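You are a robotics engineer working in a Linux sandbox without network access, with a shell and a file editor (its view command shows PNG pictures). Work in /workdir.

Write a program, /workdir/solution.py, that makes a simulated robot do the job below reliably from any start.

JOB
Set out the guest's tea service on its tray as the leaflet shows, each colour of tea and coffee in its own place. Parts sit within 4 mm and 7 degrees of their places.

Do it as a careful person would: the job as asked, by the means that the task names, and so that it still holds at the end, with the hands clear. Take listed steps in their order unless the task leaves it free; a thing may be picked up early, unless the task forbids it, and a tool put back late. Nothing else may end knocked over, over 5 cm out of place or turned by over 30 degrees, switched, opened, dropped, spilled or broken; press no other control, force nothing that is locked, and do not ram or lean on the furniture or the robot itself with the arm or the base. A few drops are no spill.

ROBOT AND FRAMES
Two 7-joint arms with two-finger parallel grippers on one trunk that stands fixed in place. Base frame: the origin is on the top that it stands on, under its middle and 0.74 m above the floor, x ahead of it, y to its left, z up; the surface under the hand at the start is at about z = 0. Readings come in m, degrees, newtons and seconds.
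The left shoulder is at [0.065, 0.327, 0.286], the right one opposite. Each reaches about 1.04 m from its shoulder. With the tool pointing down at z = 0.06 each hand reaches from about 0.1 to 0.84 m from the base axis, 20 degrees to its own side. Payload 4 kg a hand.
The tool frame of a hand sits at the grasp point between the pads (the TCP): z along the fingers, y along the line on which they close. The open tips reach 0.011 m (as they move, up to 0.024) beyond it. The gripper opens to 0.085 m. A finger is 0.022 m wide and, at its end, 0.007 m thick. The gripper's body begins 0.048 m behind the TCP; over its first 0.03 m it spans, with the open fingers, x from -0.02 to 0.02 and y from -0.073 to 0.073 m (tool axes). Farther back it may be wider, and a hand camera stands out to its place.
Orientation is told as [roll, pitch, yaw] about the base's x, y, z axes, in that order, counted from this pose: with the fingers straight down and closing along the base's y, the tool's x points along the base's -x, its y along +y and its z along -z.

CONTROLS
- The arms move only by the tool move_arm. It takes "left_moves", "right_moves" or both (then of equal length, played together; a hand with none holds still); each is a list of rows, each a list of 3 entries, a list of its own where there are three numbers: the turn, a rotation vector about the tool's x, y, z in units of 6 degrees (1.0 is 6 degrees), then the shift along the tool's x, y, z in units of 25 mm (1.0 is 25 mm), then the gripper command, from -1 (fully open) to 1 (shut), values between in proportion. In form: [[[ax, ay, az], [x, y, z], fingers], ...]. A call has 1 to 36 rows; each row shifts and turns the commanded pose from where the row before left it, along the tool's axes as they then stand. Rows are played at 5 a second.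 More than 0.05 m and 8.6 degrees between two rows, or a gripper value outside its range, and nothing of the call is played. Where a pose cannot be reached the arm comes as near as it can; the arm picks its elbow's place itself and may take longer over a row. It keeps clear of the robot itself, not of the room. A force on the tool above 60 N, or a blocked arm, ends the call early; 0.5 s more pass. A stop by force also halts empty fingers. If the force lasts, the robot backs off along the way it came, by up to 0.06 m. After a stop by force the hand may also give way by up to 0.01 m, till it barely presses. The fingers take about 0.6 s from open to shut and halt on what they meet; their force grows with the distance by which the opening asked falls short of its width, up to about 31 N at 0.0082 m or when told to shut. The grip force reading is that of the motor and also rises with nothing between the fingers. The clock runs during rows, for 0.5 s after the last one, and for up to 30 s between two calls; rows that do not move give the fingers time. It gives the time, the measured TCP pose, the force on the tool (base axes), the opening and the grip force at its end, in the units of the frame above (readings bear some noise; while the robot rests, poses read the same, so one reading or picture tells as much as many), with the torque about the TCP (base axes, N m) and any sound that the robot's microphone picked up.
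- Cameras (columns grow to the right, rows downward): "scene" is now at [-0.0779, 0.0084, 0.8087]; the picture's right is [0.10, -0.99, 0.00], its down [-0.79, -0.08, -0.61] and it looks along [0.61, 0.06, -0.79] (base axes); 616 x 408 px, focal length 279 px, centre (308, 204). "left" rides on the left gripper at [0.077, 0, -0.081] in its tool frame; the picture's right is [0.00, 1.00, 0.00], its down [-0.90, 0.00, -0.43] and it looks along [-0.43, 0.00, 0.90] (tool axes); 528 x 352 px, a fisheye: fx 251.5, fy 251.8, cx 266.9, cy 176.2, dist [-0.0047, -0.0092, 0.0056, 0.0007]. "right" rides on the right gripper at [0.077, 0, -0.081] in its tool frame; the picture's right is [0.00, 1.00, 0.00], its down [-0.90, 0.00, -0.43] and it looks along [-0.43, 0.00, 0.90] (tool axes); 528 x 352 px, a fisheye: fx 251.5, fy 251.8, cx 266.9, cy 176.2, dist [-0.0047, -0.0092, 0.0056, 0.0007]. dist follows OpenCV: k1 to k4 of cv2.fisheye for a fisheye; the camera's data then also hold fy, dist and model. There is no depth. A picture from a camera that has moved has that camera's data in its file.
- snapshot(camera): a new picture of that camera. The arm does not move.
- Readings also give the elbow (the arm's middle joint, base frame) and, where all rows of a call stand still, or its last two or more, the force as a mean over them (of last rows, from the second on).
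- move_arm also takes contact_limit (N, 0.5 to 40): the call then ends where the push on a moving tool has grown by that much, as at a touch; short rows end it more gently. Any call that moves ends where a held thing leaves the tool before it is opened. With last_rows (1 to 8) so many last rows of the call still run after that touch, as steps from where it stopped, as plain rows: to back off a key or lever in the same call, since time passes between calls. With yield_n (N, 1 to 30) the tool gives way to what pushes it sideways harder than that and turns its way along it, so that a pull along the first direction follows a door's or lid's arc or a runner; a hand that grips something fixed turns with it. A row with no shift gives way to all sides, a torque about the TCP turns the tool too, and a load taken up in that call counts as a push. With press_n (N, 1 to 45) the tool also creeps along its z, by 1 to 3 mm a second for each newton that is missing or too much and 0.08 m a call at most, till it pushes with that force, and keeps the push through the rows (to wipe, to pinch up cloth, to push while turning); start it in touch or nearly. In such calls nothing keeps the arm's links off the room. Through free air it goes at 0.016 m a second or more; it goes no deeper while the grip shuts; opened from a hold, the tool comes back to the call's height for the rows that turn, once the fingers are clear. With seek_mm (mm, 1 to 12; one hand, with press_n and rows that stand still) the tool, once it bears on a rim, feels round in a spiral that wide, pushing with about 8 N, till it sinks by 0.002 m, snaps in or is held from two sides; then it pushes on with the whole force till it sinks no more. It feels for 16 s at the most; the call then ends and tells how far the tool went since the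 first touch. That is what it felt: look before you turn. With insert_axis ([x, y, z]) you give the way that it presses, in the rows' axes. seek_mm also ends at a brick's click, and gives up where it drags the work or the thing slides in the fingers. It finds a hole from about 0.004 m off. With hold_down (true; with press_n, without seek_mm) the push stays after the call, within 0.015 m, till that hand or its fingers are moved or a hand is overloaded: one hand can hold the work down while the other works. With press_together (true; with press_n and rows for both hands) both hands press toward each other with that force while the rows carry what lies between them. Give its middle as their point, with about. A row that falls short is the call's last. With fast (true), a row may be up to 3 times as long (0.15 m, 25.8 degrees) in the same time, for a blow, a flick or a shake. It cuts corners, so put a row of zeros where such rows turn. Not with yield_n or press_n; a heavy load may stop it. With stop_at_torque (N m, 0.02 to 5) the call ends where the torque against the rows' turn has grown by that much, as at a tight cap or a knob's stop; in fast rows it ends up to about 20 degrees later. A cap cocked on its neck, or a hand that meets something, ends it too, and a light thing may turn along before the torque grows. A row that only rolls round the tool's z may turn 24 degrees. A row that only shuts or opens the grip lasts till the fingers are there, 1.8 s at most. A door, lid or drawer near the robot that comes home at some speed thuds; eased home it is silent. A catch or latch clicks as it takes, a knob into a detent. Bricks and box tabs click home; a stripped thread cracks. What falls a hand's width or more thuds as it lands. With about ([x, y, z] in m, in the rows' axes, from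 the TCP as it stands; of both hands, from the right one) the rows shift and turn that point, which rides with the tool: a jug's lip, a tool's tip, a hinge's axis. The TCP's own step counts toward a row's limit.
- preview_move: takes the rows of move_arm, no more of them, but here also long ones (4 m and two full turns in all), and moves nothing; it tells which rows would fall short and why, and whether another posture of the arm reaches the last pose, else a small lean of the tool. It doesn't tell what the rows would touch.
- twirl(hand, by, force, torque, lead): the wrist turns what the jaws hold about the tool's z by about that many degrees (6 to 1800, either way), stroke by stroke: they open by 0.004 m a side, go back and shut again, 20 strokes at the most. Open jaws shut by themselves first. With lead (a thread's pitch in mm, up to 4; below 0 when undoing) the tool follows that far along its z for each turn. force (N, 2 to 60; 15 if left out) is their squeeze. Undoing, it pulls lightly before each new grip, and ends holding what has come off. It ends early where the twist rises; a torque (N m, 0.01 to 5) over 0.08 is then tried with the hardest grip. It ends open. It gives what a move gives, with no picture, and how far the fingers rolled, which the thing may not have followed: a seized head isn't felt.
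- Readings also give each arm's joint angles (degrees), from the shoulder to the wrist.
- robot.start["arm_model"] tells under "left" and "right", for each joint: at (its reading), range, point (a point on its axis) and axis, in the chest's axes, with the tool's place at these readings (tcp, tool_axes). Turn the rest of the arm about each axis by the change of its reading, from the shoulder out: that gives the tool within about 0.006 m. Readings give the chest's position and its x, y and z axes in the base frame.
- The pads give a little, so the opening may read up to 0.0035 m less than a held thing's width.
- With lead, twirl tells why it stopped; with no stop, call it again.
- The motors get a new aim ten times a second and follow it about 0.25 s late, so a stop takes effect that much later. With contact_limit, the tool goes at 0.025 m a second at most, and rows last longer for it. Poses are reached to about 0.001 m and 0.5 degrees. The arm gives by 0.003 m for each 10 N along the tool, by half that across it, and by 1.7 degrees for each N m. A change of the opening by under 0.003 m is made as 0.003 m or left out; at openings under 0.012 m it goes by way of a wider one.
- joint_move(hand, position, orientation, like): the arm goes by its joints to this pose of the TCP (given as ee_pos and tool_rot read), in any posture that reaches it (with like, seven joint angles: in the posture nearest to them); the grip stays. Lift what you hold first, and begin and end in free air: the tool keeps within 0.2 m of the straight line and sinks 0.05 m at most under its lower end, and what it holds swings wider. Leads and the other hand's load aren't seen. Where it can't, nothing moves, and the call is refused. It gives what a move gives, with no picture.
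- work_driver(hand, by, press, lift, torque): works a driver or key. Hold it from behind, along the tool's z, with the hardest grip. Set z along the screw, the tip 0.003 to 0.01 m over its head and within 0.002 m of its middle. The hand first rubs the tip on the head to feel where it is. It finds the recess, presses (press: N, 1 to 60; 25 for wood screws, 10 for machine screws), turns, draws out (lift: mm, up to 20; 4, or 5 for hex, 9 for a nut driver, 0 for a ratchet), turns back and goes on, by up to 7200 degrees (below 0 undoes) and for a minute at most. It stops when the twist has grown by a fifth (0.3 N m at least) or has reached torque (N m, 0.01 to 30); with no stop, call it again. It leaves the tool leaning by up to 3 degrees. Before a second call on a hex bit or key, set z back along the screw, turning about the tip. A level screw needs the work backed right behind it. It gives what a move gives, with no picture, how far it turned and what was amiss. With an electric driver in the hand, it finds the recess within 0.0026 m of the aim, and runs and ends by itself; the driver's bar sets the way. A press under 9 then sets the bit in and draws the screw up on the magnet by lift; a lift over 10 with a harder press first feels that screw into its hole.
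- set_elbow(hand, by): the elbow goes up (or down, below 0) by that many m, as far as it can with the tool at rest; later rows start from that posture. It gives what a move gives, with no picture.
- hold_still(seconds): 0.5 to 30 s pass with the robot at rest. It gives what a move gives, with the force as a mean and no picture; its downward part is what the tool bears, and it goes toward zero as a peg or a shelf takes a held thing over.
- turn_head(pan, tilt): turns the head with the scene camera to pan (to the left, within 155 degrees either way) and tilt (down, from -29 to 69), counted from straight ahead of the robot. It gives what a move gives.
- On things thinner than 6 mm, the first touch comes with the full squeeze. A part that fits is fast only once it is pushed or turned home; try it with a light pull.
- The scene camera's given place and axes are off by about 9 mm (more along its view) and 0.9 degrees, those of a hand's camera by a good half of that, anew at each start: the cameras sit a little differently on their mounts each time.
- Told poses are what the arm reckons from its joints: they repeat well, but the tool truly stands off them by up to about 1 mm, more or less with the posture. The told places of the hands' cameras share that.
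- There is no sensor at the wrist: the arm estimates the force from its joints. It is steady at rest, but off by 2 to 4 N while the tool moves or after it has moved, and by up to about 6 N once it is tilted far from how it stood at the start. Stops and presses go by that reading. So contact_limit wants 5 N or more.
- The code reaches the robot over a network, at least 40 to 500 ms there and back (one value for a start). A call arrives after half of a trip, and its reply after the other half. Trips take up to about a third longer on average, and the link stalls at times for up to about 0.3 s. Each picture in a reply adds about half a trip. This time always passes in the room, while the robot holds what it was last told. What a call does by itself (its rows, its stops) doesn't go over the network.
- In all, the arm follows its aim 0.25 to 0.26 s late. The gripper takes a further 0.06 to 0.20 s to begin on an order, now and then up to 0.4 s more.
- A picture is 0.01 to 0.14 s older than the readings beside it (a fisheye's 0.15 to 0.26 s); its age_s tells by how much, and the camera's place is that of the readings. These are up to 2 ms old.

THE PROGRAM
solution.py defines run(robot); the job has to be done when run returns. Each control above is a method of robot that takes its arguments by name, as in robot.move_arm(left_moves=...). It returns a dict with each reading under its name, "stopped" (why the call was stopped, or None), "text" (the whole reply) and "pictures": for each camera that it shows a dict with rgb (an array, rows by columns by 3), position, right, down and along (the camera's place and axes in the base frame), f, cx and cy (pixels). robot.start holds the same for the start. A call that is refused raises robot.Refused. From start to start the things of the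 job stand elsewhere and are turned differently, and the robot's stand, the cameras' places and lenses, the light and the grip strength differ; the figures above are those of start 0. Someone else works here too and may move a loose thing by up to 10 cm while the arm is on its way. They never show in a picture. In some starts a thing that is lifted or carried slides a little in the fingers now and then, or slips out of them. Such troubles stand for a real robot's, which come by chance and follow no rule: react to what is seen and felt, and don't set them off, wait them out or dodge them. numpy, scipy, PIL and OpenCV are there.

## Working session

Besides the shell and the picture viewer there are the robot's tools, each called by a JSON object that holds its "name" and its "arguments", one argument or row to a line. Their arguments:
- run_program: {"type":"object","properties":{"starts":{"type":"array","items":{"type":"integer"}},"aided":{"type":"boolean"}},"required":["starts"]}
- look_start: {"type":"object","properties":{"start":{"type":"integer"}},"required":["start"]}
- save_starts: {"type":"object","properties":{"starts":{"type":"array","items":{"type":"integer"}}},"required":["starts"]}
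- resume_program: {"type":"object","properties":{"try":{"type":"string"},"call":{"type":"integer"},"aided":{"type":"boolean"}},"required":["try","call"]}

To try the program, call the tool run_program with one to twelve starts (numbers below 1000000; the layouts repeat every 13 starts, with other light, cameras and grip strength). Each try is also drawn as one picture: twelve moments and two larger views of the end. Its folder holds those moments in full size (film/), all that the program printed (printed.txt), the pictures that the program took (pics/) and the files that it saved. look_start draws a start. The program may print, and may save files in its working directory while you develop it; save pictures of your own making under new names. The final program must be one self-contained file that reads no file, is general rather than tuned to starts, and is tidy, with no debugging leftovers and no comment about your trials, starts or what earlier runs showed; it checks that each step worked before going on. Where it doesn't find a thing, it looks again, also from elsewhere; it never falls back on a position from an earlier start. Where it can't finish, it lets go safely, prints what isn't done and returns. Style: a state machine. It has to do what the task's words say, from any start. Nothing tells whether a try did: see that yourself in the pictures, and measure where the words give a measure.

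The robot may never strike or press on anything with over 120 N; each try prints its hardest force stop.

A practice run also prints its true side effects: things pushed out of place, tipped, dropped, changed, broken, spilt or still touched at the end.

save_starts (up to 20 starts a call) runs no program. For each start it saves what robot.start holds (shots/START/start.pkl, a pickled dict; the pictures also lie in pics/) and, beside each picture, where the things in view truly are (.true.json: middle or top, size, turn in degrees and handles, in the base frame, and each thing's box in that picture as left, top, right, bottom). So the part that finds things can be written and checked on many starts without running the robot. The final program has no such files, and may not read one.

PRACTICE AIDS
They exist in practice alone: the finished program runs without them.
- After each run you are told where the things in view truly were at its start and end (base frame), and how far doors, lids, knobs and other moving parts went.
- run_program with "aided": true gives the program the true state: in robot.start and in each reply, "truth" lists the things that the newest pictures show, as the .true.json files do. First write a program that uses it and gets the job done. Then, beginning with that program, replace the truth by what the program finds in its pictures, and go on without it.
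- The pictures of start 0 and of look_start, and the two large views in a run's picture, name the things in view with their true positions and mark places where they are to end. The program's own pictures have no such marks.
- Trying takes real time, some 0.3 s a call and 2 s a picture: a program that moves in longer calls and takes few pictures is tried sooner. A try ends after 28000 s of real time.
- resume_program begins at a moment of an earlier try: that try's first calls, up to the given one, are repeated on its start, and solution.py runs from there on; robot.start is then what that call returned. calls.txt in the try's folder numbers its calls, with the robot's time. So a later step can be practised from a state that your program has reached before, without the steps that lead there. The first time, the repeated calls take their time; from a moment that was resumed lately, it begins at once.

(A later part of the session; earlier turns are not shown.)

```bash
cd /workdir && cat src/g_planning.py
```

```text
# --------------------------------------------------------------------------- planning

ROOMY = 6 * MM
LIFT = 0.07


def inside_box(points, low, high):
    return points[((points > low) & (points < high)).all(axis=1)]


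class Obstacles:
    """What a hand and its load have to keep clear of: known shapes, and points on other things.

    setbacks are poses of the tool at which a move has failed."""

    def __init__(self, shapes, clutter=None, setbacks=()):
        self.shapes, self.clutter, self.setbacks = shapes, clutter, setbacks
        self.skins = [pose(solid.skin) for solid, pose in shapes]
        self.boxes = [(skin.min(axis=0), skin.max(axis=0)) for skin in self.skins]

    def gaps(self, solid, pose, enough):
        """The distances from the solid to the table and to each shape, up to enough."""
        points, inverse = pose(solid.skin), pose.inverse
        low, high = points.min(axis=0) - enough, points.max(axis=0) + enough
        gaps = np.full(len(self.shapes), enough)
        for i, ((other, place), skin, (least, most)) in enumerate(zip(self.shapes, self.skins, self.boxes)):
            if (low < most).all() and (high > least).all():
                mine, theirs = inside_box(points, least - enough, most + enough), inside_box(skin, low, high)
                gaps[i] = min(other.distance(place.inverse(mine)).min(initial=enough),
                              solid.distance(inverse(theirs)).min(initial=enough))
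        return np.r_[min(points[:, 2].min(), enough), gaps]

    def crowding(self, solid, pose):
        """How much of the clutter is in the solid's way."""
        near = self.clutter[np.linalg.norm(self.clutter - pose(solid.middle), axis=1) < solid.reach]
        return np.clip(1 - solid.distance(pose.inverse(near)) / ROOMY, 0, 2).sum()

    def clear(self, solid, pose, margin):
        return self.gaps(solid, pose, margin).min() >= margin


@lru_cache(maxsize=None)
def grips(kind):
    """The ways to hold the part: each a cost, a hold, and the tool's pose in the part's frame."""
    own, found = Obstacles([(kind.solid, Pose(EZ))]), []
    for hold in kind.holds:
        for spot, depth, side, yaw, pitch in itertools.product(hold.spots, hold.depths, hold.sides, hold.yaws, hold.pitches):
            R = about(EX, 90 * hold.endwise) @ pointing(180 + yaw, pitch)
            grip = Pose((np.array(spot) + R @ [side, 0, depth - tip_reach(hold.width)]) * MM, R)
            if hold.feel or all(own.clear(hand(hold.width + gap, hold.width), grip.shifted(EZ), 2.5 * MM) for gap in (8, 16)):
                cost = 1.5 * kind.holds.index(hold) + 0.35 * hold.depths.index(depth) + 0.1 * hold.spots.index(spot)
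                found.append((cost + (yaw / 160) ** 2 * (not hold.endwise), hold, grip))
    return found


def lean_cost(R):
    """What speaks against each set of tool axes: its lean, and the slope of the line on which the jaws close."""
    rises = np.degrees(np.arcsin(R[..., 2, :].clip(-1, 1)))
    lean, slope = 90 + rises[..., 2], np.abs(rises[..., 1])
    return np.where((lean < 70) & (slope < 40), (lean / 25) ** 2 + (slope / 14) ** 2, np.inf)


def links_clear(arm, joints, obstacles):
    """Whether the arm's links keep well off everything, the other arm included, at these joint angles."""
    links = arm.chain.links(joints)
    return (clearance(links, obstacles.shapes, 0.07) >= 0.07
            and np.linalg.norm(links[:, None] - arm.parked_partner, axis=2).min() > 0.2)


def reach_cost(arm, tool, obstacles):
    """What speaks against the arm's posture at a pose of the tool, and the angle of its last joint there."""
    posture = arm.chain.posture(tool)
    if (posture is None or arm.chain.posture(tool.shifted(EZ * LIFT), margin=2) is None
            or not links_clear(arm, posture, obstacles)):
        return np.inf, 0.0
    stretched, straight_wrist = max(0, 35 - posture[3]) / 15, max(0, 15 - abs(posture[5])) / 10
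    failures = sum(tool.apart(other, [CAMERA]) < 0.025 for other in obstacles.setbacks)
    return stretched ** 2 + straight_wrist ** 2 + (posture[6] / 220) ** 4 + 1.5 * failures, posture[6]


@dataclass
class Stance:
    """One end of a move: the part's pose, the opening (mm) of the jaws around it and the angle of the last joint."""

    cost: float
    part: Pose
    opening: float
    wrist: float


def stances_at(arm, poses, grip, hold, obstacles, gaps, drops=(0,)):
    """The ways in which the arm can have the part at each of the poses; gaps maps a finger's gap to its cost."""
    found = []
    for pose in poses:
        cost = float(lean_cost(pose.R @ grip.R))
        if cost < np.inf:
            reach, wrist = reach_cost(arm, pose @ grip, obstacles)
            cost += reach
        options = []
        for drop, (gap, extra) in itertools.product(drops, gaps.items()):
            extra += 0.12 * drop
            if cost == np.inf or options and min(option.cost for option in options) <= cost + extra:
                continue
            part, opening = pose.shifted(EZ * drop * MM), max(hold.width + 2 * gap, 13)
            jaws = hand(opening, hold.width)
            room = np.minimum(*(obstacles.gaps(solid, part @ grip, ROOMY) for solid in (jaws, hand(max(hold.width, 13)))))
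            if room.min() > -1 * MM and (abs(pose.R[2] @ grip.R[:, 1]) < 0.1 or all(
                    obstacles.clear(jaws, way_out(part @ grip, (part @ grip).p[2] + rise), 2 * MM) for rise in (0.02, 0.04))):
                extra += 4 * ((1 - room / ROOMY) ** 3).sum() + 8 * max(0.0, 0.5 - room.min() / MM)
                extra += 2 * np.log1p(obstacles.crowding(jaws, part @ grip))
                options.append(Stance(cost + extra, part, opening, wrist))
        found += sorted(options, key=lambda option: option.cost)[:1]
    return found


PICK_GAPS = {7: 0.0, 5: 0.2, 3: 0.8, 2: 1.6}
RELEASE_GAPS = {5: 0.0, 3: 0.1, 1.7: 0.4}


@dataclass
class Plan:
    """How an arm brings a part to a place, or to a free spot if place is None.

    grip is the tool's pose in the part's frame, goal the part's pose when it is let go; openings are in mm."""

    cost: float
    arm: Arm
    thing: Thing
    hold: Hold
    grip: Pose
    goal: Pose
    taking: float
    leaving: float
    place: Place = None

    @property
    def entry(self):
        """Over how long a way down the part is guided at its goal."""
        return (self.place.entry if self.place else 20 if self.thing.kind.thin else 12) * MM

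    @property
    def leeway(self):
        return (self.place.leeway if self.place else 6) * MM

    @property
    def drop(self):
        return self.goal.p[2] - self.place.at[2] * MM if self.place else 0.0


def plan_move(thing, goals, place, arms, obstacles, limit=np.inf):
    """The cheapest way to bring the part to one of the goals, or None; arms maps each arm to the cost of using it."""
    if not goals:
        return None
    kind, best = thing.kind, None
    starts = [thing.pose @ turned for turned in kind.turns]
    axes = np.array([grip.R for _, _, grip in grips(kind)])
    leans = sum(np.min([lean_cost(pose.R @ axes) for pose in poses], axis=0) for poses in (starts, goals))
    bounds = [(rank + lean + extra, rank + extra, arm, hold, grip)
              for (rank, hold, grip), lean in zip(grips(kind), leans) for arm, extra in arms.items()]
    for bound, cost, arm, hold, grip in sorted(bounds, key=lambda entry: entry[0]):
        if bound >= limit:
            break
        picks = stances_at(arm, starts, grip, hold, obstacles, PICK_GAPS)
        puts = picks and stances_at(arm, goals, grip, hold, obstacles, RELEASE_GAPS, place.drops if place else (0,))
        for pick, put in itertools.product(picks, puts):
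            total = cost + pick.cost + put.cost + abs(pick.wrist - put.wrist) / 300
            if total < (best.cost if best else limit):
                turned = thing.pose.inverse @ pick.part
                best = Plan(total, arm, thing, hold, turned @ grip, put.part @ turned.inverse,
                            pick.opening, put.opening, place)
                limit = min(limit, 0.8 * total - 0.2)
    return best


def plan_put(plan, held, goals, place, obstacles):
    """The plan changed to the cheapest of the goals for a part that is already in the hand, or None."""
    arm, drops = plan.arm, place.drops if place else (0,)
    puts = stances_at(arm, goals, held.inverse, plan.hold, obstacles, RELEASE_GAPS, drops)
    put = min(puts, key=lambda stance: stance.cost + abs(stance.wrist - arm.joints[6]) / 100, default=None)
    return put and replace(plan, goal=put.part, leaving=put.opening, place=place)


def free_spots(thing, table, shapes, count=3):
    """Level spots near the part that have the most room around them."""
    taken = table.under([(TRAY, table.tray), *table.holders.values(), *shapes], 0) | table.behind_leaflet | ~table.top
    taken[table.index(np.vstack([table.clutter, circle(200, 0, CELL)[0]]))] = True
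    room = ndimage.distance_transform_edt(~taken).ravel() * CELL
    inside, size = table.inside_mat(table.cells), min(thing.kind.solid.reach, 0.05)
    score = np.minimum(room, 0.1) - 0.08 * np.linalg.norm(table.cells - thing.middle, axis=1)
    score[(room < size + 0.012) | (np.abs(inside) < size)] = -np.inf
    spots = []
    while len(spots) < count and score.max() > -np.inf:
        best = score.argmax()
        spots.append(table.cells[best] + EZ * MAT * (inside[best] > 0))
        score[np.linalg.norm(table.cells - spots[-1], axis=1) < 0.06] = -np.inf
    return spots


def standing_on(spots, kind):
    return resting(kind, spots, [about(EZ, yaw) for yaw in range(0, 360, 30)])


def lying_on(spots, kind):
    return resting(kind, spots, [about(EZ, yaw) @ about(EY, tilt) @ about(EZ, roll)
                                 for yaw in range(0, 360, 45) for tilt in kind.lying[:1] for roll in kind.rolls])


def on_end(kind, tray):
    """Poses of a divider that stands on one end in the card's slot, where the jaws can get at its faces."""
    return resting(kind, [tray(np.array([*CARD_SLOT, 7.5]) * MM)],
                   [tray.R @ about(EZ, yaw) @ about(EY, tilt) for yaw in (90, 270) for tilt in (90, -90)])


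def way_out(tool, height):
    """The tool's pose drawn up to a height, square to the line on which the jaws close."""
    up = EZ - tool.R[:, 1] * tool.R[2, 1]
    return tool.shifted(up * (height - tool.p[2]) / up[2])


def hover_route(arm, tool, obstacles):
    """Poses on either side of a grasp and then above it, as low as the open hand passes over everything."""
    behind = tool.shifted(-tool.R[:, 2] * 0.045)
    sides = [behind.shifted(tool.R[:, 1] * [1, 1, 0] * side) for side in (-0.04, 0.04)]
    for height in np.arange(tool.p[2] + 0.045, 0.3, 0.01):
        route = [arm.raised(pose, height) for pose in (*sides, way_out(tool, height))]
        passed = [Pose(point, tool.R) for a, b in zip(route, route[1:]) for point in np.linspace(a.p, b.p, 7)]
        if all(obstacles.clear(hand(85), pose, 0.015) and not obstacles.crowding(hand(85), pose) for pose in passed):
            return route
    raise Trouble("there is no room for the hand over the part")


def roomiest(tool, obstacles, loads):
    """The tool's pose shifted a little sideways, away from what its loads brush against."""
    def crowded(shift):
        gaps = np.concatenate([obstacles.gaps(solid, tool.shifted(shift) @ held, 8 * MM) for solid, held in loads])
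        return (8 * MM - gaps).sum() + 0.2 * np.linalg.norm(shift)

    return tool.shifted(min(grid(8 * MM, 8 * MM, 4 * MM), key=crowded))


def carrying_route(arm, goal, obstacles, loads):
    """Poses up, across and down to goal, as low as clears everything; loads are solids with their poses in the tool."""
    start = arm.aimed
    for height in np.arange(min(start.p[2], goal.p[2]), 0.5, 0.008):
        up, over = arm.raised(start, height), arm.raised(goal, height)
        across = [up, *arm.line(up, over, arm.joints, 0.015)[0]]
        if all(obstacles.clear(solid, pose @ held, 0.016) and not obstacles.crowding(solid, pose.shifted(-0.05 * EZ) @ held)
               for solid, held in loads for pose in across):
            return [start.at_height(min(up.p[2], start.p[2] + LIFT)), up, over,
                    goal.at_height(min(over.p[2], goal.p[2] + LIFT)), goal]
    raise Trouble("there is no free way")


def viewpoint(arm, target, distance, side):
    """A pose from which the hand camera looks at target, the hand turned by about side from the line of the arm."""
    azimuth = heading(target - arm.chain.shoulder)
    choices = sorted((abs(tilt - 12) / 15 + abs(wrap(yaw - side)) / 40, tilt, yaw)
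                     for tilt in (12, 0, 25, -15, -30) for yaw in range(0, 360, 15))
    for _, tilt, yaw in choices:
        R = pointing(azimuth + yaw, 25.5 - tilt)
        pose = Pose(target - R @ (CAMERA + distance * GAZE), R)
        pose = pose.at_height(max(pose.p[2], 0.33 if pose.p[0] < 0.42 else 0.2))
        if arm.chain.posture(pose, margin=8) is not None:
            return pose
    return None
```

```bash
cd /workdir && head -c 29000 src/h_job.py
```

```text
# --------------------------------------------------------------------------- the job

LOOKOUTS = [(0.53, 0.25, 0), (0.53, -0.1, 0), (0.53, 0.55, 0), (0.53, -0.45, 0)]
SURVEY_SPOTS = [(-0.03, 0.28), (-0.11, 0.37), (0.11, 0.34), (0.12, 0.0),
                (0.11, -0.37), (0.13, -0.5), (0.0, -0.27), (-0.17, -0.35)]
FAR_SPOTS = [(-0.32, 0.33), (-0.32, -0.3), (-0.22, -0.56)]
SURVEY_SIDES = (180, 130, 230, 100, 260, 180)
NUDGES = [(0, 0), (0.8, 0), (-0.7, 0), (0.3, 0.6), (0.3, -0.6), (1.6, 0), (-1.5, 0), (1.2, 0.7), (1.2, -0.7),
          (-0.8, 0.7), (-0.8, -0.7), (2.6, 0), (-2.6, 0)]
HEADROOM = 10 * MM
EASY = 8.0


class State(Enum):
    FIND_TRAY = auto()
    SURVEY = auto()
    SEARCH = auto()
    STUDY = auto()
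    CHOOSE = auto()
    DETOUR = auto()
    APPROACH = auto()
    GRASP = auto()
    CARRY = auto()
    AIM = auto()
    FOLLOW_TRAY = auto()
    SEAT = auto()
    SQUARE_UP = auto()
    RELEASE = auto()
    VERIFY = auto()
    RECOVER = auto()
    INSPECT = auto()
    FINISH = auto()
    DONE = auto()


class Job:
    """The state machine: each state is the method of its name, and returns the state that follows."""

    def __init__(self, robot):
        self.rig = Rig(robot)
        self.arms = [Arm(self.rig, side) for side in ("right", "left")]
        self.arm = None             # the arm in use; the other one is parked
        self.tray = self.table = None
        self.loose = []             # the parts that are not yet in place
        self.seated = {}            # the places that are filled, each with its part
        self.bystanders = []        # things that are no part of the job
        self.last_seen = []         # spots from which a part has gone
        self.setbacks = []          # poses of the tool at which a move has failed
        self.subject = None         # the part that needs a closer look or a detour
        self.plan = None
        self.held = None            # the pose of the held part in the tool's frame
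        self.target = None          # the tool's pose that seats it
        self.misses = 0             # how often it has not gone in
        self.tries = Counter()

    def run(self):
        state = State.FIND_TRAY
        while state is not State.DONE:
            try:
                state = getattr(self, state.name.lower())()
            except Exception as trouble:
                print(f"{state.name.lower()}: {trouble}")
                state = State.RECOVER if self.may_try("recover", 30) else State.FINISH

    # ---- what is known

    def may_try(self, what, most):
        self.tries[what] += 1
        return self.tries[what] <= most

    def things(self):
        return [*self.loose, *self.seated.values(), *self.bystanders]

    def shapes(self, but=None):
        return [thing.shape for thing in self.things() if thing is not but]

    def around(self, point, but=None):
        """The shapes that may hide something at the point."""
        return [(solid, pose) for solid, pose in [*self.shapes(but), *self.table.holders.values()]
                if np.linalg.norm(pose(solid.middle) - point) < solid.reach + 0.11]

    def covers(self, thing):
        """The shapes that may hide the part."""
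        return self.around(thing.middle, but=thing) + [(TRAY.cover, self.tray)] * self.table.on_tray(thing.middle)

    def obstacles(self, but=None):
        return Obstacles(self.table.shapes + self.shapes(but), self.table.clutter, self.setbacks)

    def open_places(self):
        return [place for place in LEAFLET_STEPS if place not in self.seated]

    def in_the_way(self, place):
        room = place.on(self.tray)(place.kind.solid.skin)
        return [thing for thing in self.loose if clearance(room, [thing.shape]) < 4 * MM]

    def goals(self, place, thing):
        """The part's poses in the place, unless something else lies there."""
        free = all(other is thing for other in self.in_the_way(place))
        return [place.on(self.tray) @ turned for turned in place.kind.turns * free]

    def spots(self, thing):
        return free_spots(thing, self.table, self.shapes(but=thing))

    def stands(self, thing, spots):
        """Poses in which the part can stand for the time being; a plate needs its holder or a slot for that."""
        kind, holders = thing.kind, self.table.holders
        if not kind.thin:
            return standing_on(spots, kind)
        poses = [holders[kind][1] @ turned for turned in kind.turns if kind in holders]
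        if kind in DIVIDERS and abs(thing.pose.R[2, 1]) > 0.3:
            poses += on_end(kind, self.tray)
        return poses

    def missing(self):
        kinds = Counter(place.kind for place in self.open_places()) - Counter(thing.kind for thing in self.loose)
        return list(kinds.elements())

    def lose(self, thing, where=None):
        self.loose.remove(thing)
        self.last_seen.append(thing.middle if where is None else where)

    def gone(self, thing, views):
        """Whether the views show that the part is no longer where it was."""
        others = self.covers(thing)
        if evidence(thing.kind, thing.pose, views, others)[2] < 0.6:
            return False
        fit = align(thing.kind.solid, thing.pose, views, (3, 3, 3, 0, 0, 0), (6, 3, 1.5), others)
        return merit(thing.kind, fit.pose, views, others) < 0.25

    def measure(self, thing, views, favour=1.12, more=()):
        """The part as the views show it near where it was, or None; in doubt, a part at its place sits in it."""
        if self.table.on_tray(thing.middle):
            self.refit_tray(thing.middle, views, self.shapes())
        others, place = self.covers(thing), self.open_places()[0]
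        fits = [settle(thing.kind, thing.pose, views, self.table, others, (8, 4, 2.5, 1.5, 1.5)), *more]
        if thing.kind is place.kind and np.linalg.norm((thing.pose.p - place.on(self.tray).p)[:2]) < 0.015:
            fits += seated(place, self.tray, views, others, favour)
        if thing.kind.lying and not (thing.kind.thin or thing.studied):
            fits += rivals(thing, views, self.table, others)
        seen = likeliest(fits)
        return seen if seen.merit > 0.32 else None

    def find(self, views, near=None):
        """Adds the missing parts that the views show; the next one may already sit in its place."""
        unmet = [kind for kind in BYSTANDERS if all(thing.kind is not kind for thing in self.bystanders)]
        for thing in detect(self.missing() + unmet, views, self.table, self.things(), near):
            (self.bystanders if thing.kind in BYSTANDERS else self.loose).append(thing)
            if thing.kind.thin and thing.upright and not self.table.on_tray(thing.middle):
                self.table.holders[thing.kind] = HOLDER, thing.pose
        place = self.open_places()[0]
        if self.tries[place] and place.kind in self.missing():
            self.loose += seated(place, self.tray, views, self.around(place.on(self.tray).p) + [(TRAY.cover, self.tray)])

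    def recheck(self, views, places):
        """Opens those of the filled places again whose parts the views show out of them."""
        for place in places:
            if place.kind in DIVIDERS or any(other.at[:2] == place.at[:2] and other.at > place.at for other in self.seated):
                continue
            thing = self.seated.pop(place)
            others = self.covers(thing)
            seen = likeliest([settle(thing.kind, thing.pose, views, self.table, others),
                              *seated(place, self.tray, views, others, 1.3)])
            if self.gone(thing, views):
                self.last_seen.append(thing.middle)
            elif seen.merit > 0.45 and not place.holds(seen, self.tray):
                self.loose.append(seen)
            else:
                self.seated[place] = thing

    def refit_tray(self, point, views, others):
        """Fits the tray to the views around a point; tells whether they show it there."""
        others = [(solid, pose) for solid, pose in others if np.linalg.norm(pose.p - self.tray.p) < 0.3]
        fit = align(TRAY, self.tray, views, (3, 3, 0, 0, 0, 0.1), (5, 3, 1.5, 1.5), others, pivot=point, focus=point)
        if fit.support > 0.3:
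            self.move_tray(fit.pose)
        return fit.support > 0.3

    def move_tray(self, pose):
        """Notes a new pose of the tray, and of everything that goes with it."""
        shift, self.tray = pose @ self.tray.inverse, pose
        if self.table:
            for thing in self.things():
                if self.table.on_tray(thing.middle):
                    thing.pose = shift @ thing.pose
            if self.plan and self.table.on_tray(self.plan.goal.p):
                self.plan.goal = shift @ self.plan.goal
            self.table.tray = pose

    # ---- moving the empty hand

    def use(self, arm):
        if self.arm not in (None, arm):
            self.travel(self.arm.home)
        self.arm = arm

    def travel(self, goal):
        """Rises until the swing to above goal is clear, swings there and comes down."""
        arm = self.arm
        obstacles = self.obstacles() if self.table else Obstacles([])
        for height in (0.2, 0.25, 0.3, 0.35, 0.4):
            if arm.pose.p[2] < height - 0.01:
                arm.go(arm.raised(arm.aimed, height), pace=0.04, rest=0)
            if arm.asked < FULL_OPEN:
                arm.open_to(FULL_OPEN)
            over = arm.raised(goal, height)
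            sweep = arm.sweep(over)
            if sweep and all(obstacles.clear(hand(85), pose, 0.035) for pose in sweep):
                arm.swing(over)
                if arm.off(goal) > 4 * MM:
                    arm.go(goal, pace=0.04, rest=2)
                return
        raise Trouble(f"there is no free way for the {arm.side} hand")

    def look_at(self, target, distance, sides):
        """Pictures of the target from each of the sides; where the reach allows no new side, from a step aside."""
        views, across = [], unit(np.cross(EZ, target - self.arm.chain.shoulder))
        for side in sides:
            for step in (0, -0.06, 0.06):
                pose = viewpoint(self.arm, target + across * step, distance, side)
                if pose is not None and all(view.tool.apart(pose, [CAMERA]) > 0.025 for view in views):
                    self.travel(pose)
                    views.append(self.arm.look())
                    break
        return views

    def arm_for(self, point):
        return self.arms[int(point[1] > -0.02)]

    # ---- states: looking

    def find_tray(self):
        """Parks the arms, then looks for the tray from high up, from one lookout after the other."""
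        for arm in self.arms:
            arm.go(arm.raised(arm.aimed, 0.36))
            arm.swing(arm.home)
        for spread, lookout in itertools.product((20, 180), np.array(LOOKOUTS)):
            self.use(self.arm_for(lookout))
            for view in self.look_at(lookout, 0.44, (180,)):
                score, pose = seek_tray([view], level(*lookout), (0.16, 0.32), spread)
                fit = align(TRAY, pose, [view], (20, 20, 0, 0, 0, 5))
                if score > 0.42 and fit.support > 0.5:
                    self.tray = fit.pose
                    return State.SURVEY
        print("The tray was not found.")
        return State.FINISH

    def survey_with(self, arm, side):
        """Pictures of the tray, and pictures of the arm's half of the table."""
        self.use(arm)
        outward = (self.tray.p - arm.chain.shoulder) * [1, 1, 0]
        middle = self.tray.p - unit(outward) * np.clip(np.linalg.norm(outward) - 0.62, 0, 0.12)
        of_tray, around = self.look_at(middle + EZ * 0.01, 0.28, (90, 180, 270)), []
        for spot in SURVEY_SPOTS + FAR_SPOTS * (self.table is not None):
            if self.arm_for(self.tray([*spot, 0])) is arm:
                around += self.look_at(self.tray([*spot, 0]), 0.32, (side,))
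        if self.arm_for(self.tray.p + EY * 0.1) is arm:
            around += self.look_at(self.tray([-0.1, 0, 0.1]), 0.3, (180,))
        return of_tray, around

    def calibrate_camera(self, arm, of_tray, around):
        """Finds how the arm's camera truly sits, and its colour cast; the first camera also fixes the tray's pose."""
        known = any(other.calibrated for other in self.arms)
        tray = self.tray if known else seek_tray(of_tray, self.tray, (0.05, 0.05), 6)[1]
        mount, fit = calibrate(of_tray + around, arm.mount, tray, known)
        if fit.support > 0.7:
            arm.mount, arm.cast, arm.calibrated = mount, colour_cast(of_tray, fit.pose), True
            self.move_tray(fit.pose)
            for view in of_tray + around:
                view.cast = arm.cast

    def survey(self):
        """Looks over the whole table, each time from another side, and finds the parts that are not yet in place."""
        if not self.may_try("survey", len(SURVEY_SIDES)):
            return State.FINISH
        arms = sorted(self.arms, key=lambda arm: arm is self.arm_for(self.tray.p + EY * 0.1))
        pictures = [(arm, *self.survey_with(arm, SURVEY_SIDES[self.tries["survey"] - 1])) for arm in arms]
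        views = []
        for arm, of_tray, around in reversed(pictures):
            if of_tray and not arm.calibrated:
                self.calibrate_camera(arm, of_tray, around)
            views += (of_tray + around) * arm.calibrated
        if len(views) < 5:
            raise Trouble("the hand cameras do not show the tray")
        first = self.table is None
        if first:
            self.table = Table(self.tray, views, self.seated)
        earlier, self.loose, self.last_seen = self.loose, [], []
        self.find(views)
        for thing in earlier:
            if (thing.kind in self.missing() and not any(overlap(thing, other) for other in self.things())
                    and not self.gone(thing, views)):
                self.loose.append(thing)
        self.table.map_clutter(views, self.things())
        return State.SURVEY if first and self.missing() else State.CHOOSE

    def search(self):
        """Looks again where something has gone from its spot."""
        spot = self.last_seen.pop() * [1, 1, 0]
        self.use(self.arm_for(spot))
        views = self.look_at(spot, 0.28, (110, 250, 180))
        for thing in list(self.loose):
            if np.linalg.norm((thing.middle - spot)[:2]) < 0.13 and self.gone(thing, views):
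                self.loose.remove(thing)
        self.find(views, near=spot)
        return State.SURVEY if self.missing() and not self.last_seen and self.tries["survey"] < 3 else State.CHOOSE

    def study(self):
        """Measures an awkward part, and what stands around it, from all sides."""
        thing = self.subject
        self.use(self.arm_for(thing.middle))
        views = self.look_at(thing.middle, 0.22, (60, 120, 180, 240, 300))
        self.find(views, near=thing.middle)
        if thing.kind.body:
            thing.pose = with_handle(thing.pose, views)
        for other in self.loose + self.bystanders:
            if other is not thing and clearance(thing.middle[None], [other.shape], 0.08) < 0.08:
                other.pose = (self.measure(other, views) or other).pose
        seen = self.measure(thing, views, more=tumbled(thing.kind, thing.middle, views, self.table, self.covers(thing)))
        if seen is None:
            self.lose(thing)
        else:
            thing.pose = right_way_up(thing, seen.pose, views) if thing.kind.thin and seen.fallen else seen.pose
            thing.studied = True
            self.recheck(views, [place for place, other in self.seated.items()
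                                 if clearance(thing.middle[None], [other.shape], 0.08) < 0.08])
        return State.CHOOSE

    def inspect(self):
        """Looks over the finished tray; what has left its place is sought and set in again."""
        self.use(self.arm_for(self.tray.p))
        views = self.look_at(self.tray.p, 0.28, (110, 250, 180))
        self.refit_tray(self.tray.p, views, self.shapes())
        self.recheck(views, list(self.seated))
        return State.CHOOSE if self.open_places() and self.may_try("inspect", 2) else State.FINISH

    # ---- states: planning

    def cheapest(self, choices, limit=np.inf):
        """The best plan among the choices: each a part, its goals, their place and an extra cost."""
        best = None
        for thing, goals, place, extra in choices:
            arms = {arm: extra + 0.5 * (arm is not self.arm) for arm in self.arms if arm.calibrated}
            best = plan_move(thing, goals, place, arms, self.obstacles(but=thing), best.cost if best else limit) or best
        return best

    def choose(self):
        """Plans the leaflet's next step."""
        if not self.open_places():
            return State.INSPECT
        place = self.open_places()[0]
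        for thing in self.loose:
            if place.holds(thing, self.tray):
                self.loose.remove(thing)
                self.seated[place] = thing
                return State.CHOOSE
        if self.last_seen:
            return State.SEARCH
        things = [thing for thing in self.loose if thing.kind is place.kind]
        if not things:
            return State.SURVEY
        if not self.may_try(place, 30):
            return State.FINISH
        at = place.on(self.tray).p
        strays = self.in_the_way(place) or [thing for thing in self.loose if self.table.on_tray(thing.middle) and (
            thing.kind is place.kind or np.linalg.norm(thing.middle - at) < 0.07)]
        self.plan = self.cheapest([(thing, self.goals(place, thing), place, 3 * np.linalg.norm(thing.middle - at))
                                   for thing in strays or things if thing.kind is place.kind and thing.upright], EASY)
        if self.plan and (self.tries[place] == 1 or self.plan.thing.studied):
            return State.APPROACH
        self.subject = self.plan.thing if self.plan else min(strays or things, key=lambda thing: (
            thing.kind is place.kind, self.tries[thing, "no way"], -thing.middle[2] if strays else thing.pose.tilt))
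        return State.DETOUR if self.subject.studied else State.STUDY

    def layovers(self, thing, spots, extra):
        """Choices of laying a fallen part anew, each with the cost of standing it up from there."""
        arms, obstacles = {arm: 0 for arm in self.arms if arm.calibrated}, self.obstacles(but=thing)
        for spot in spots:
            for pose in lying_on([spot], thing.kind):
                laid = Thing(thing.kind, pose)
                after = plan_move(laid, self.stands(laid, [spot]), None, arms, obstacles, 24)
                if after:
                    yield thing, [pose], None, after.cost + extra

    def clearings(self, thing):
        """Choices of setting aside a part that stands close to this one."""
        skin = thing.pose(thing.kind.solid.skin)
        for other in self.loose:
            if other is not thing and not other.kind.thin and clearance(skin, [other.shape]) < 0.025:
                yield other, standing_on(self.spots(other), other.kind), None, 25

    def detour(self):
        """Plans for an awkward part: a harder move to its place, standing it elsewhere, laying it anew, or making room."""
        thing, place = self.subject, self.open_places()[0]
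        spots, again = self.spots(thing), 20 * self.tries[thing.kind, "set aside"]
        aside = 3 + again if thing.upright or thing.kind.thin else 0 if thing.fallen else again
        choices = [(thing, self.stands(thing, spots), None, aside)]
        if thing.kind is place.kind and (thing.kind.thin or not thing.fallen):
            choices.append((thing, self.goals(place, thing), place, 0 if thing.upright or thing.kind.thin else 8))
        self.plan = self.cheapest(choices, 11) or self.cheapest(
            [*choices, *self.layovers(thing, spots * thing.fallen, 2 + again), *self.clearings(thing)])
        if self.plan is None:
            thing.studied = False
            if self.may_try((thing, "no way"), 2):
                return State.CHOOSE
            print(f"No way was found to move the {thing.kind.name}.")
            return State.FINISH
        return State.APPROACH

    # ---- states: moving one part

    def approach(self):
        """Hovers over the part and measures it from two sides."""
        plan, arm, thing = self.plan, self.plan.arm, self.plan.thing
        self.use(arm)
        hovers = hover_route(arm, thing.pose @ plan.grip, self.obstacles())
        self.travel(hovers[0])
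        views = [arm.look()]
        arm.go(hovers[1], rest=2)
        views.append(arm.look())
        for other in list(self.loose):
            if other is not thing and np.linalg.norm(other.middle - thing.middle) < 0.17 and self.gone(other, views):
                self.lose(other)
        seen = self.measure(thing, views)
        if seen is None:
            self.lose(thing)
        if self.last_seen:
            return State.CHOOSE
        shift, tip = np.linalg.norm(seen.middle - thing.middle), angle_between(seen.pose.R[:, 2], thing.pose.R[:, 2])
        thing.pose, thing.studied = seen.pose, thing.studied and shift < 12 * MM
        if (shift > 7 * MM or tip > 8 and self.may_try((thing, "tipped"), 3)
                or not stances_at(arm, [thing.pose], plan.grip, plan.hold, self.obstacles(but=thing), PICK_GAPS)):
            return State.CHOOSE
        tool, height, arm.asked = thing.pose @ plan.grip, hovers[2].p[2], plan.taking * MM
        arm.go(arm.raised(way_out(tool, height), height), rest=0)
        arm.go(way_out(tool, tool.p[2] + 0.04), pace=0.02)
        return State.GRASP

    def grasp(self):
        """Comes down around the part, makes sure that it is still there, and closes the jaws."""
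        plan, arm, thing = self.plan, self.arm, self.plan.thing
        hold, tool = plan.hold, thing.pose @ plan.grip
        if arm.feel(tool.p + EZ * 3 * MM * hold.feel, 4 * MM) < 2 * MM and not self.gone(thing, [arm.look()]):
            if hold.feel:
                rise = arm.feel(tool.p - EZ * 4 * MM, 0.8 * MM, TOUCH - 1) - 3 * MM
                thing.pose, tool = thing.pose.shifted(EZ * rise * (rise > -2.5 * MM)), tool.shifted(EZ * rise)
                arm.go(tool)
            if arm.close_on(hold.width * MM, hold.squeeze * MM):
                self.held = tool.shifted(tool.R @ (tool.inverse(arm.pose.p) * [1, 0, 1])).inverse @ thing.pose
                self.misses = 0
                return State.CARRY
            arm.open_to(plan.taking * MM)
        self.setbacks.append(tool)
        arm.go(way_out(arm.aimed, tool.p[2] + LIFT))
        self.lose(thing)
        return State.CHOOSE

    def carry(self):
        """Lifts the part a little, rights it if it leans, and brings it over its goal on a low way."""
        plan, arm, solid = self.plan, self.arm, self.plan.thing.kind.solid
        loads, obstacles = [(hand(round(arm.opening / MM)), Pose()), (solid, self.held)], self.obstacles(but=plan.thing)
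        lifted = arm.aimed.shifted(EZ * 0.012)
        guided = plan.thing.kind.thin or self.table.on_tray(lifted.p)
        arm.go(lifted if guided else roomiest(lifted, obstacles, loads), pace=0.006, rest=0)
        part = arm.aimed @ self.held
        righted = arm.aimed.turned(unit(np.cross(part.R[:, 2], EZ)) * np.radians(part.tilt), part(solid.middle))
        if 5 < part.tilt < 35 and all(obstacles.clear(load, righted @ held, 2 * MM) for load, held in loads):
            arm.go(righted, rest=0)
        over = plan.goal.shifted(EZ * (plan.entry + HEADROOM)) @ self.held.inverse
        arm.go(*carrying_route(arm, over, obstacles, loads), pace=0.015, rest=2)
        if abs(arm.joints[2]) > 15 and not links_clear(arm, arm.joints, obstacles):
            arm.lift_elbow()
        return State.AIM

    def aim(self):
        """Finds the tool's pose that puts the held part at its goal, from a picture of both."""
        plan, arm, thing = self.plan, self.arm, self.plan.thing
        if not arm.holding:
            raise Trouble(f"the {thing.kind.name} has slipped out")
        view = arm.look()
        before, self.held = self.held, in_hand(thing, self.held, view, keen=self.misses == 1)
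        slid = self.held.apart(before, thing.kind.solid.skin) > 5 * MM
        awkward = reach_cost(arm, plan.goal @ self.held.inverse, self.obstacles(but=thing))[0] == np.inf
        if (slid or awkward) and self.may_try((thing, "slid"), 5):
            return self.replan(plan.place)
        others = self.shapes(but=thing) + [(thing.kind.solid, arm.pose @ self.held)]
        if (self.table.on_tray(plan.goal.p) and not self.refit_tray(plan.goal.p, [view], others)
                and self.may_try((plan.place, "tray"), 1)):
            return State.FOLLOW_TRAY
        across, (along_pads, across_pads) = unit(arm.aimed.R[:, 1] * [1, 1, 0]), NUDGES[self.misses]
        self.target = plan.goal.shifted((np.cross(across, EZ) * along_pads + across * across_pads) * MM) @ self.held.inverse
        return State.SEAT

    def replan(self, place):
        """Plans anew for the part in the hand: to its place if the grip still allows that, else to a free spot."""
        plan, thing = self.plan, self.plan.thing
        obstacles, spots = self.obstacles(but=thing), self.spots(thing)
        if place:
            choices = [(self.goals(place, thing), place)]
        else:
            choices = [([plan.goal], None)]
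        lying = [pose @ turned for pose in lying_on(spots, thing.kind) for turned in thing.kind.turns]
        choices += [(self.stands(thing, spots), None), ([thing.pose, *lying], None)]
        for goals, place in choices:
            changed = plan_put(plan, self.held, goals, place, obstacles)
            if changed:
                self.plan = changed
                return State.CARRY
        raise Trouble(f"there is nowhere to put the {thing.kind.name}")

    def follow_tray(self):
        """Looks for the tray from higher up, since it does not show where it stood."""
        arm, thing = self.arm, self.plan.thing
        arm.go(arm.raised(arm.aimed, arm.pose.p[2] + 0.12), rest=2)
        view = arm.look()
        fit = align(TRAY, seek_tray([view], self.tray, (0.11, 0.11), 30)[1], [view], (8, 8, 0, 0, 0, 3),
                    others=[(thing.kind.solid, arm.pose @ self.held)])
        if fit.support > 0.35 and fit.pose.apart(self.tray, TRAY.skin) > 4 * MM:
            self.move_tray(fit.pose)
        return self.replan(self.plan.place)

    def seat(self):
        """Lowers the part until it touches, and checks by the height that it has gone in."""
        plan, arm, target = self.plan, self.arm, self.target
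        over = target.shifted(EZ * (plan.entry + HEADROOM))
        beyond = 0 if plan.drop > MM else 4 * MM
        arm.go(over, pace=0.01)
        arm.feel(target.p - EZ * beyond, 1.2 * MM)
        short = arm.pose.p[2] - max(target.p[2], min((plan.goal @ plan.grip).p[2], target.p[2] + 2.5 * MM))
        if 2.5 * MM < short < plan.leeway:
            arm.feel(arm.aimed.p - EZ * (short + beyond), 1.2 * MM, 2 * TOUCH)
        if short < plan.leeway or not arm.holding:
            return State.RELEASE
        arm.go(over, pace=0.008, rest=2)
        self.misses += 1
        if self.misses == len(NUDGES):
            raise Trouble(f"the {plan.thing.kind.name} does not go in")
        return State.SQUARE_UP if plan.place and plan.place.kind in DIVIDERS else State.AIM

    def square_up(self):
        """Presses a divider level on the tray's deck: caught by one end, it may have swung in the jaws."""
        arm = self.arm
        high = arm.aimed.shifted(EZ * 0.02)
        flat = self.target.shifted(self.tray.R @ [0, -BOX[1], REAR_DECK - self.plan.place.at[2]] * MM)
        arm.go(high, flat.at_height(high.p[2]), flat.shifted(EZ * 0.025), pace=0.015)
        lower = arm.feel(flat.p - EZ * 5 * MM, 1.2 * MM, 2 * TOUCH) - 5 * MM
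        if abs(lower) > 2.5 * MM:
            self.held = arm.aimed.inverse @ (arm.aimed @ self.held).shifted(-EZ * lower)
        return State.CARRY

    def release(self):
        """Lets go and backs off."""
        plan, arm = self.plan, self.arm
        arm.open_to(plan.leaving * MM, rest=3)
        self.held = None
        self.tries[plan.thing.kind, "set aside"] = 0 if plan.place else self.tries[plan.thing.kind, "set aside"] + 1
        plan.thing.pose, plan.thing.studied = plan.goal.shifted(-EZ * plan.drop), False
        tool = arm.aimed
        arm.go(way_out(tool, tool.p[2] + 0.02), pace=0.008, rest=0)
        arm.go(way_out(tool, tool.p[2] + 0.055), rest=0)
        arm.open_to(FULL_OPEN, rest=3)
        return State.VERIFY

    def verify(self):
        """Checks in a picture that the part has come to stand where it should."""
        plan, thing = self.plan, self.plan.thing
        seen = self.measure(thing, [self.arm.look()], favour=1.26)
        if seen and (plan.place is None or plan.place.holds(seen, self.tray)):
            thing.pose = seen.pose
            return State.CHOOSE
        self.subject = t
```

```bash
cd /workdir && tail -c +28900 src/h_job.py; cat dev.py; cat e4.py; cat dev.sh build.sh; cat tr.sh; cat calls.py
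```

```text
f.tray)):
            thing.pose = seen.pose
            return State.CHOOSE
        self.subject = thing
        return State.STUDY

    # ---- states: when something has gone wrong, and the end

    def let_go(self):
        """Sets down what the hand still holds right where it is, and backs off."""
        arm = self.arm
        while arm.holding and arm.pose.p[2] > 0 and arm.feel(arm.aimed.p - EZ * 0.05, 2 * MM) < 2 * MM:
            pass
        self.lose(self.plan.thing, (arm.pose @ self.held).p)
        self.held = None
        arm.open_to(self.plan.taking * MM, rest=3)
        arm.go(arm.raised(arm.aimed, arm.pose.p[2] + LIFT), pace=0.015)

    def recover(self):
        """Puts back what is still in the hand; what has slipped out is sought where the hand stood."""
        if self.table is None:
            return State.FIND_TRAY if self.may_try("start", 3) else State.FINISH
        if self.plan:
            self.setbacks += [self.plan.thing.pose @ self.plan.grip, self.plan.goal @ self.plan.grip]
        if self.held is None:
            if self.tries["recover"] % 2:
                self.travel(self.arm.home)
            return State.CHOOSE
        if self.arm.holding and self.may_try((self.plan.thing, "put back"), 2):
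            self.plan, self.misses = replace(self.plan, goal=self.plan.thing.pose, place=None), 0
            return self.replan(None)
        self.let_go()
        return State.CHOOSE

    def finish(self):
        """Frees and parks the hands, and tells what is not done."""
        for place in self.open_places():
            print(f"Not done: the {place.kind.name} is not in its place.")
        try:
            if self.held is not None:
                self.let_go()
            if self.arm is not None:
                self.travel(self.arm.home)
        except Trouble as trouble:
            print(f"finish: {trouble}")
        return State.DONE


def run(robot):
    Job(robot).run()
import pickle,sys,glob,os,json,time
exec(''.join(open(f).read() for f in sorted(glob.glob('src/*.py'))))
from logs import pics,load
from mont import mont
from geo import gam,hit
np.set_printoptions(precision=4,suppress=True,linewidth=200)
def toolpose(s,h): return Pose(s[h+'_ee_pos'],Rotation.from_euler('xyz',s[h+'_tool_rot'],degrees=True).as_matrix()@DOWN)
exec(open('devser.py').read())
from types import SimpleNamespace as NS
def mkview(pic,st,h,mount=None,cast=np.zeros(2)):
    v=View(pic,NS(pose=toolpose(st,h),opening=st[h+'_opening'],cast=cast,mount=mount or _NOM,calibrated=mount is not None)); v.picture=pic; v.hand=h; return v
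def mk(e,M=None):
    v=mkview(e['pic'],e['st'],e['cam'],M and Pose(*M[e['cam']])); v.tag=e['tag']; v.n=e['n']; return v
SURV=['runs/013_start1']+sorted(glob.glob('runs/014_*'))
def survey(d):
    "views, tray, truth of a survey run"
    P=[p for p in pics(d) if p['call']=='snapshot']
    T={}
    for e in load(d)[1:]:
        for t in e['st'].get('truth') or []: T[(t['name'],tuple(t['centre']))]=t
    c=d+'/cal2.pkl'
    if not os.path.exists(c):
        t=[t for t in T.values() if t['name']=='tea tray'][0]; M={}; TR={}
        for h in('right','left'):
            V=[mk(p) for p in P if p['cam']==h]; m,f=calibrate(V,_NOM,level(*t["centre"][:2],0,t["yaw"]-90),False); M[h]=(m.p,m.R); TR[h]=(f.pose.p,f.pose.R)
            print(d,h,round(f.support,2),((f.pose.p[:2]-t['centre'][:2])/MM).round(1),round(f.pose.yaw,2),m.p/MM)
        pickle.dump((M,TR),open(c,'wb'))
    M,TR=pickle.load(open(c,'rb'))
    V=[mk(p,M) for p in P]; tray=Pose(*TR['left'])
    for h in M:
        c=colour_cast([v for v in V if v.hand==h and v.tag=='cal'],tray)
        for v in V:
            if v.hand==h: v.cast=c
    return V,tray,list(T.values())
def draw(v,items,scale=2,g=.7):
    I=cv2.resize(gam(v.picture['rgb'][:,:,::-1],g),None,fx=scale,fy=scale,interpolation=cv2.INTER_CUBIC)
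    for S,P,*name in items:
        p,_=visible_outline(S,P,v)
        for q in (v.project(P(S.middle))[None] if 0 else v.project(p)): cv2.circle(I,tuple(((q+.5)*scale-.5).round().astype(int).tolist()),1,(0,0,255),-1)
        if name and len(p): cv2.putText(I,name[0],tuple((v.project(p).max(0)*scale).astype(int).tolist()),0,.4,(0,0,0))
    return I
def crop(v,S,P,size=200,dots=True):
    p,t=S.outline(P.inverse(v.eye)); px=v.project(P(p)); c=(px.min(0)+px.max(0))/2; h=(px.max(0)-px.min(0)).max()*.75; s=size/2/h
    im=cv2.warpAffine(gam(v.picture['rgb'][:,:,::-1]),np.array([[s,0,size/2-c[0]*s],[0,s,size/2-c[1]*s]]),(size,size),flags=cv2.INTER_CUBIC)
    if dots:
        for q in (px-c)*s+size/2: cv2.circle(im,tuple(int(round(a)) for a in q),1,(0,0,255),-1)
    return im
def rundir(r): return sorted(glob.glob(f'runs/{int(r):03d}_*'))[0] if str(r).isdigit() else ('runs/'+r if not r.startswith('runs/') else r)
_LOGS={}
def log(r):
    d=rundir(r)
    if d not in _LOGS: _LOGS[d]=load(d)
    return _LOGS[d]
def states(r,name=''): return [(int(os.path.basename(f)[:4]),os.path.basename(f)[5:-4],f) for f in sorted(glob.glob(rundir(r)+f'/state/*{name}.pkl'))]
def jobat(r,path):
    L=log(r); n=int(os.path.basename(path)[:4])
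    class Rb: start=dict(L[0]['start'])
    if 'arm_model' not in Rb.start: Rb.start['arm_model']=load(16)[0]['start']['arm_model']
    j=_restore(Job(Rb),path)
    if j.table and not j.bystanders and int(rundir(r)[5:8])<20: j.bystanders=[Thing(k,j.tray@P) for k,P in zip(BYSTANDERS,(level(-.016,-.547,0),level(.162,-.501,0,95),level(.162,-.595,0)))]
    if n: j.rig.readings.update(L[n]['st'])
    if int(rundir(r)[5:8])<18 and j.table:
        for a in j.arms: a.mount=Pose(*recal(r,j.tray)[a.side])
    return j
def viewat(r,n,j):
    e=log(r)[n]; h=e['kw']['camera']; a=[a for a in j.arms if a.side==h][0]
    return mkview(e['pics'][h],e['st'],h,a.mount,a.cast)
def snaps(r,a,b): return [e['n'] for e in log(r)[a+1:b+1] if e['call']=='snapshot']
def spans(r,name):
    out=[]
    for l in open(rundir(r)+'/trace.txt'):
        w=l.split(); a,b=map(int,w[0].split('-'))
        if w[3]==name: out.append((a,b,rundir(r)+f'/state/{a:04d}_{name}.pkl',l))
    return out
def recal(r,tray):
    c=rundir(r)+'/cal2.pkl'
    if not os.path.exists(c):
        a,b,_,_=spans(r,'survey')[0]; M={}
        for h in('left','right'):
            V=[mkview(log(r)[n]['pics'][h],log(r)[n]['st'],h) for n in snaps(r,a,b) if log(r)[n]['kw']['camera']==h]
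            m,f=calibrate(V,_NOM,tray,False); M[h]=(m.p,m.R); print('recal',r,h,f.support,f.pose.p-tray.p)
        pickle.dump(M,open(c,'wb'))
    return pickle.load(open(c,'rb'))
def show(r,ns,items=lambda j,v:[],st=None,cols=3,scale=1.25,out='v/a.png'):
    ims=[]; S=states(r)
    for n in ns:
        f=st or [s for s in S if s[0]<n][-1][2]; j=jobat(r,f); v=viewat(r,n,j); I=draw(v,items(j,v),scale); cv2.putText(I,str(n),(5,20),0,.7,(0,0,255),2); ims.append(I)
    while len(ims)%cols: ims.append(ims[0]*0)
    cv2.imwrite(out,np.vstack([np.hstack(ims[i:i+cols]) for i in range(0,len(ims),cols)]))
def planinfo(r,f):
    j=jobat(r,f); p=j.plan; th=p.thing; T=th.pose@p.grip; G=p.goal@p.grip
    d=lambda P:f'{P.p.round(3)} z{P.R[:,2].round(2)} x{P.R[:,0].round(2)}'
    print(os.path.basename(f),p.arm.side,'cost',round(p.cost,1),'open',p.taking,p.leaving,'place',bool(p.place),'\n  part',d(th.pose),'\n  goal',d(p.goal),'\n  tool',d(T),'\n  toolgoal',d(G),'\n  grip',(p.grip.p/MM).round(),p.grip.R[:,2].round(2),p.grip.R[:,1].round(2))

def _job(robot,d,f):
    if 'arm_model' not in robot.start: robot.start['arm_model']=_pk.load(open('/workdir/runs/016_start0/log.pkl','rb'))['start']['arm_model']
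    j=_restore(Job(robot),f'/workdir/runs/{d}/state/{f}.pkl')
    if not j.bystanders:
        j.bystanders=[Thing(k,j.tray@P) for k,P in zip(BYSTANDERS,(level(-.016,-.547,0),level(.162,-.501,0,95),level(.162,-.595,0)))]
        c=j.table.clutter; j.table.clutter=c[~j.table.under([t.shape for t in j.things()],.012)[j.table.index(c)]]
    return j
def _go(j,state):
    while state is not State.DONE:
        try: state = getattr(j, state.name.lower())()
        except Exception as trouble:
            print(f"{state.name.lower()}: {trouble}")
            state = State.RECOVER if j.may_try("recover", 4) else State.FINISH
def run(robot):
    import json
    d,f=open('/workdir/resume.txt').read().split()[:2]
    j=_job(robot,d,f); _go(j,State[f[5:].upper()])
#!/bin/bash
cd /workdir; ./build.sh devser.py "$@" devwrap.py && python -c "import solution" && echo built
#!/bin/bash
cat src/*.py "$@" > solution.py
#!/bin/bash
# tr.sh RUNNO : irregular lines of the traces
for d in /workdir/runs/$(printf %03d $1)_*; do echo "== ${d##*/}"; grep -v -E "(approach -> GRASP|grasp -> CARRY|carry -> AIM|aim -> SEAT|seat -> RELEASE|release -> VERIFY|verify -> CHOOSE|choose -> |find_tray -> SURVEY|finish -> DONE|inspect -> FINISH|recover -> CHOOSE)" $d/trace.txt | cut -c1-150; done
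import sys,re
from logs import *
L=load(sys.argv[1]); a=int(sys.argv[2]); b=int(sys.argv[3]) if len(sys.argv)>3 else 10**6
for e in L[1:]:
    if a<=e['n']<=b:
        kw=e['kw']; h=kw.get('hand') or kw.get('camera') or('left' if 'left_moves' in kw else 'right'); s=e['st']
        if e['call']=='snapshot': print(e['n'],'snap',h,e['tag']); continue
        if h=='scene': continue
        extra=[l for l in e['text'].split('\n') if not re.match(r'(clock|left_|right_|chest|head pan|.*joints allow)',l)]
        print(e['n'],e['call'][:5],h[0],len(kw.get(h+'_moves',[])),{k:v for k,v in kw.items() if k not in(h+'_moves','hand','position','orientation','like')} or '',s['clock'],s[h+'_ee_pos'],s[h+'_tool_rot'],'o',s[h+'_opening'],s[h+'_gripper_force'],'F',s[h+'_contact_force'],[round(q) for q in s[h+'_joint angles']] if len(sys.argv)>4 else '',e['stopped'] or '',' '.join(extra)[:300])
```

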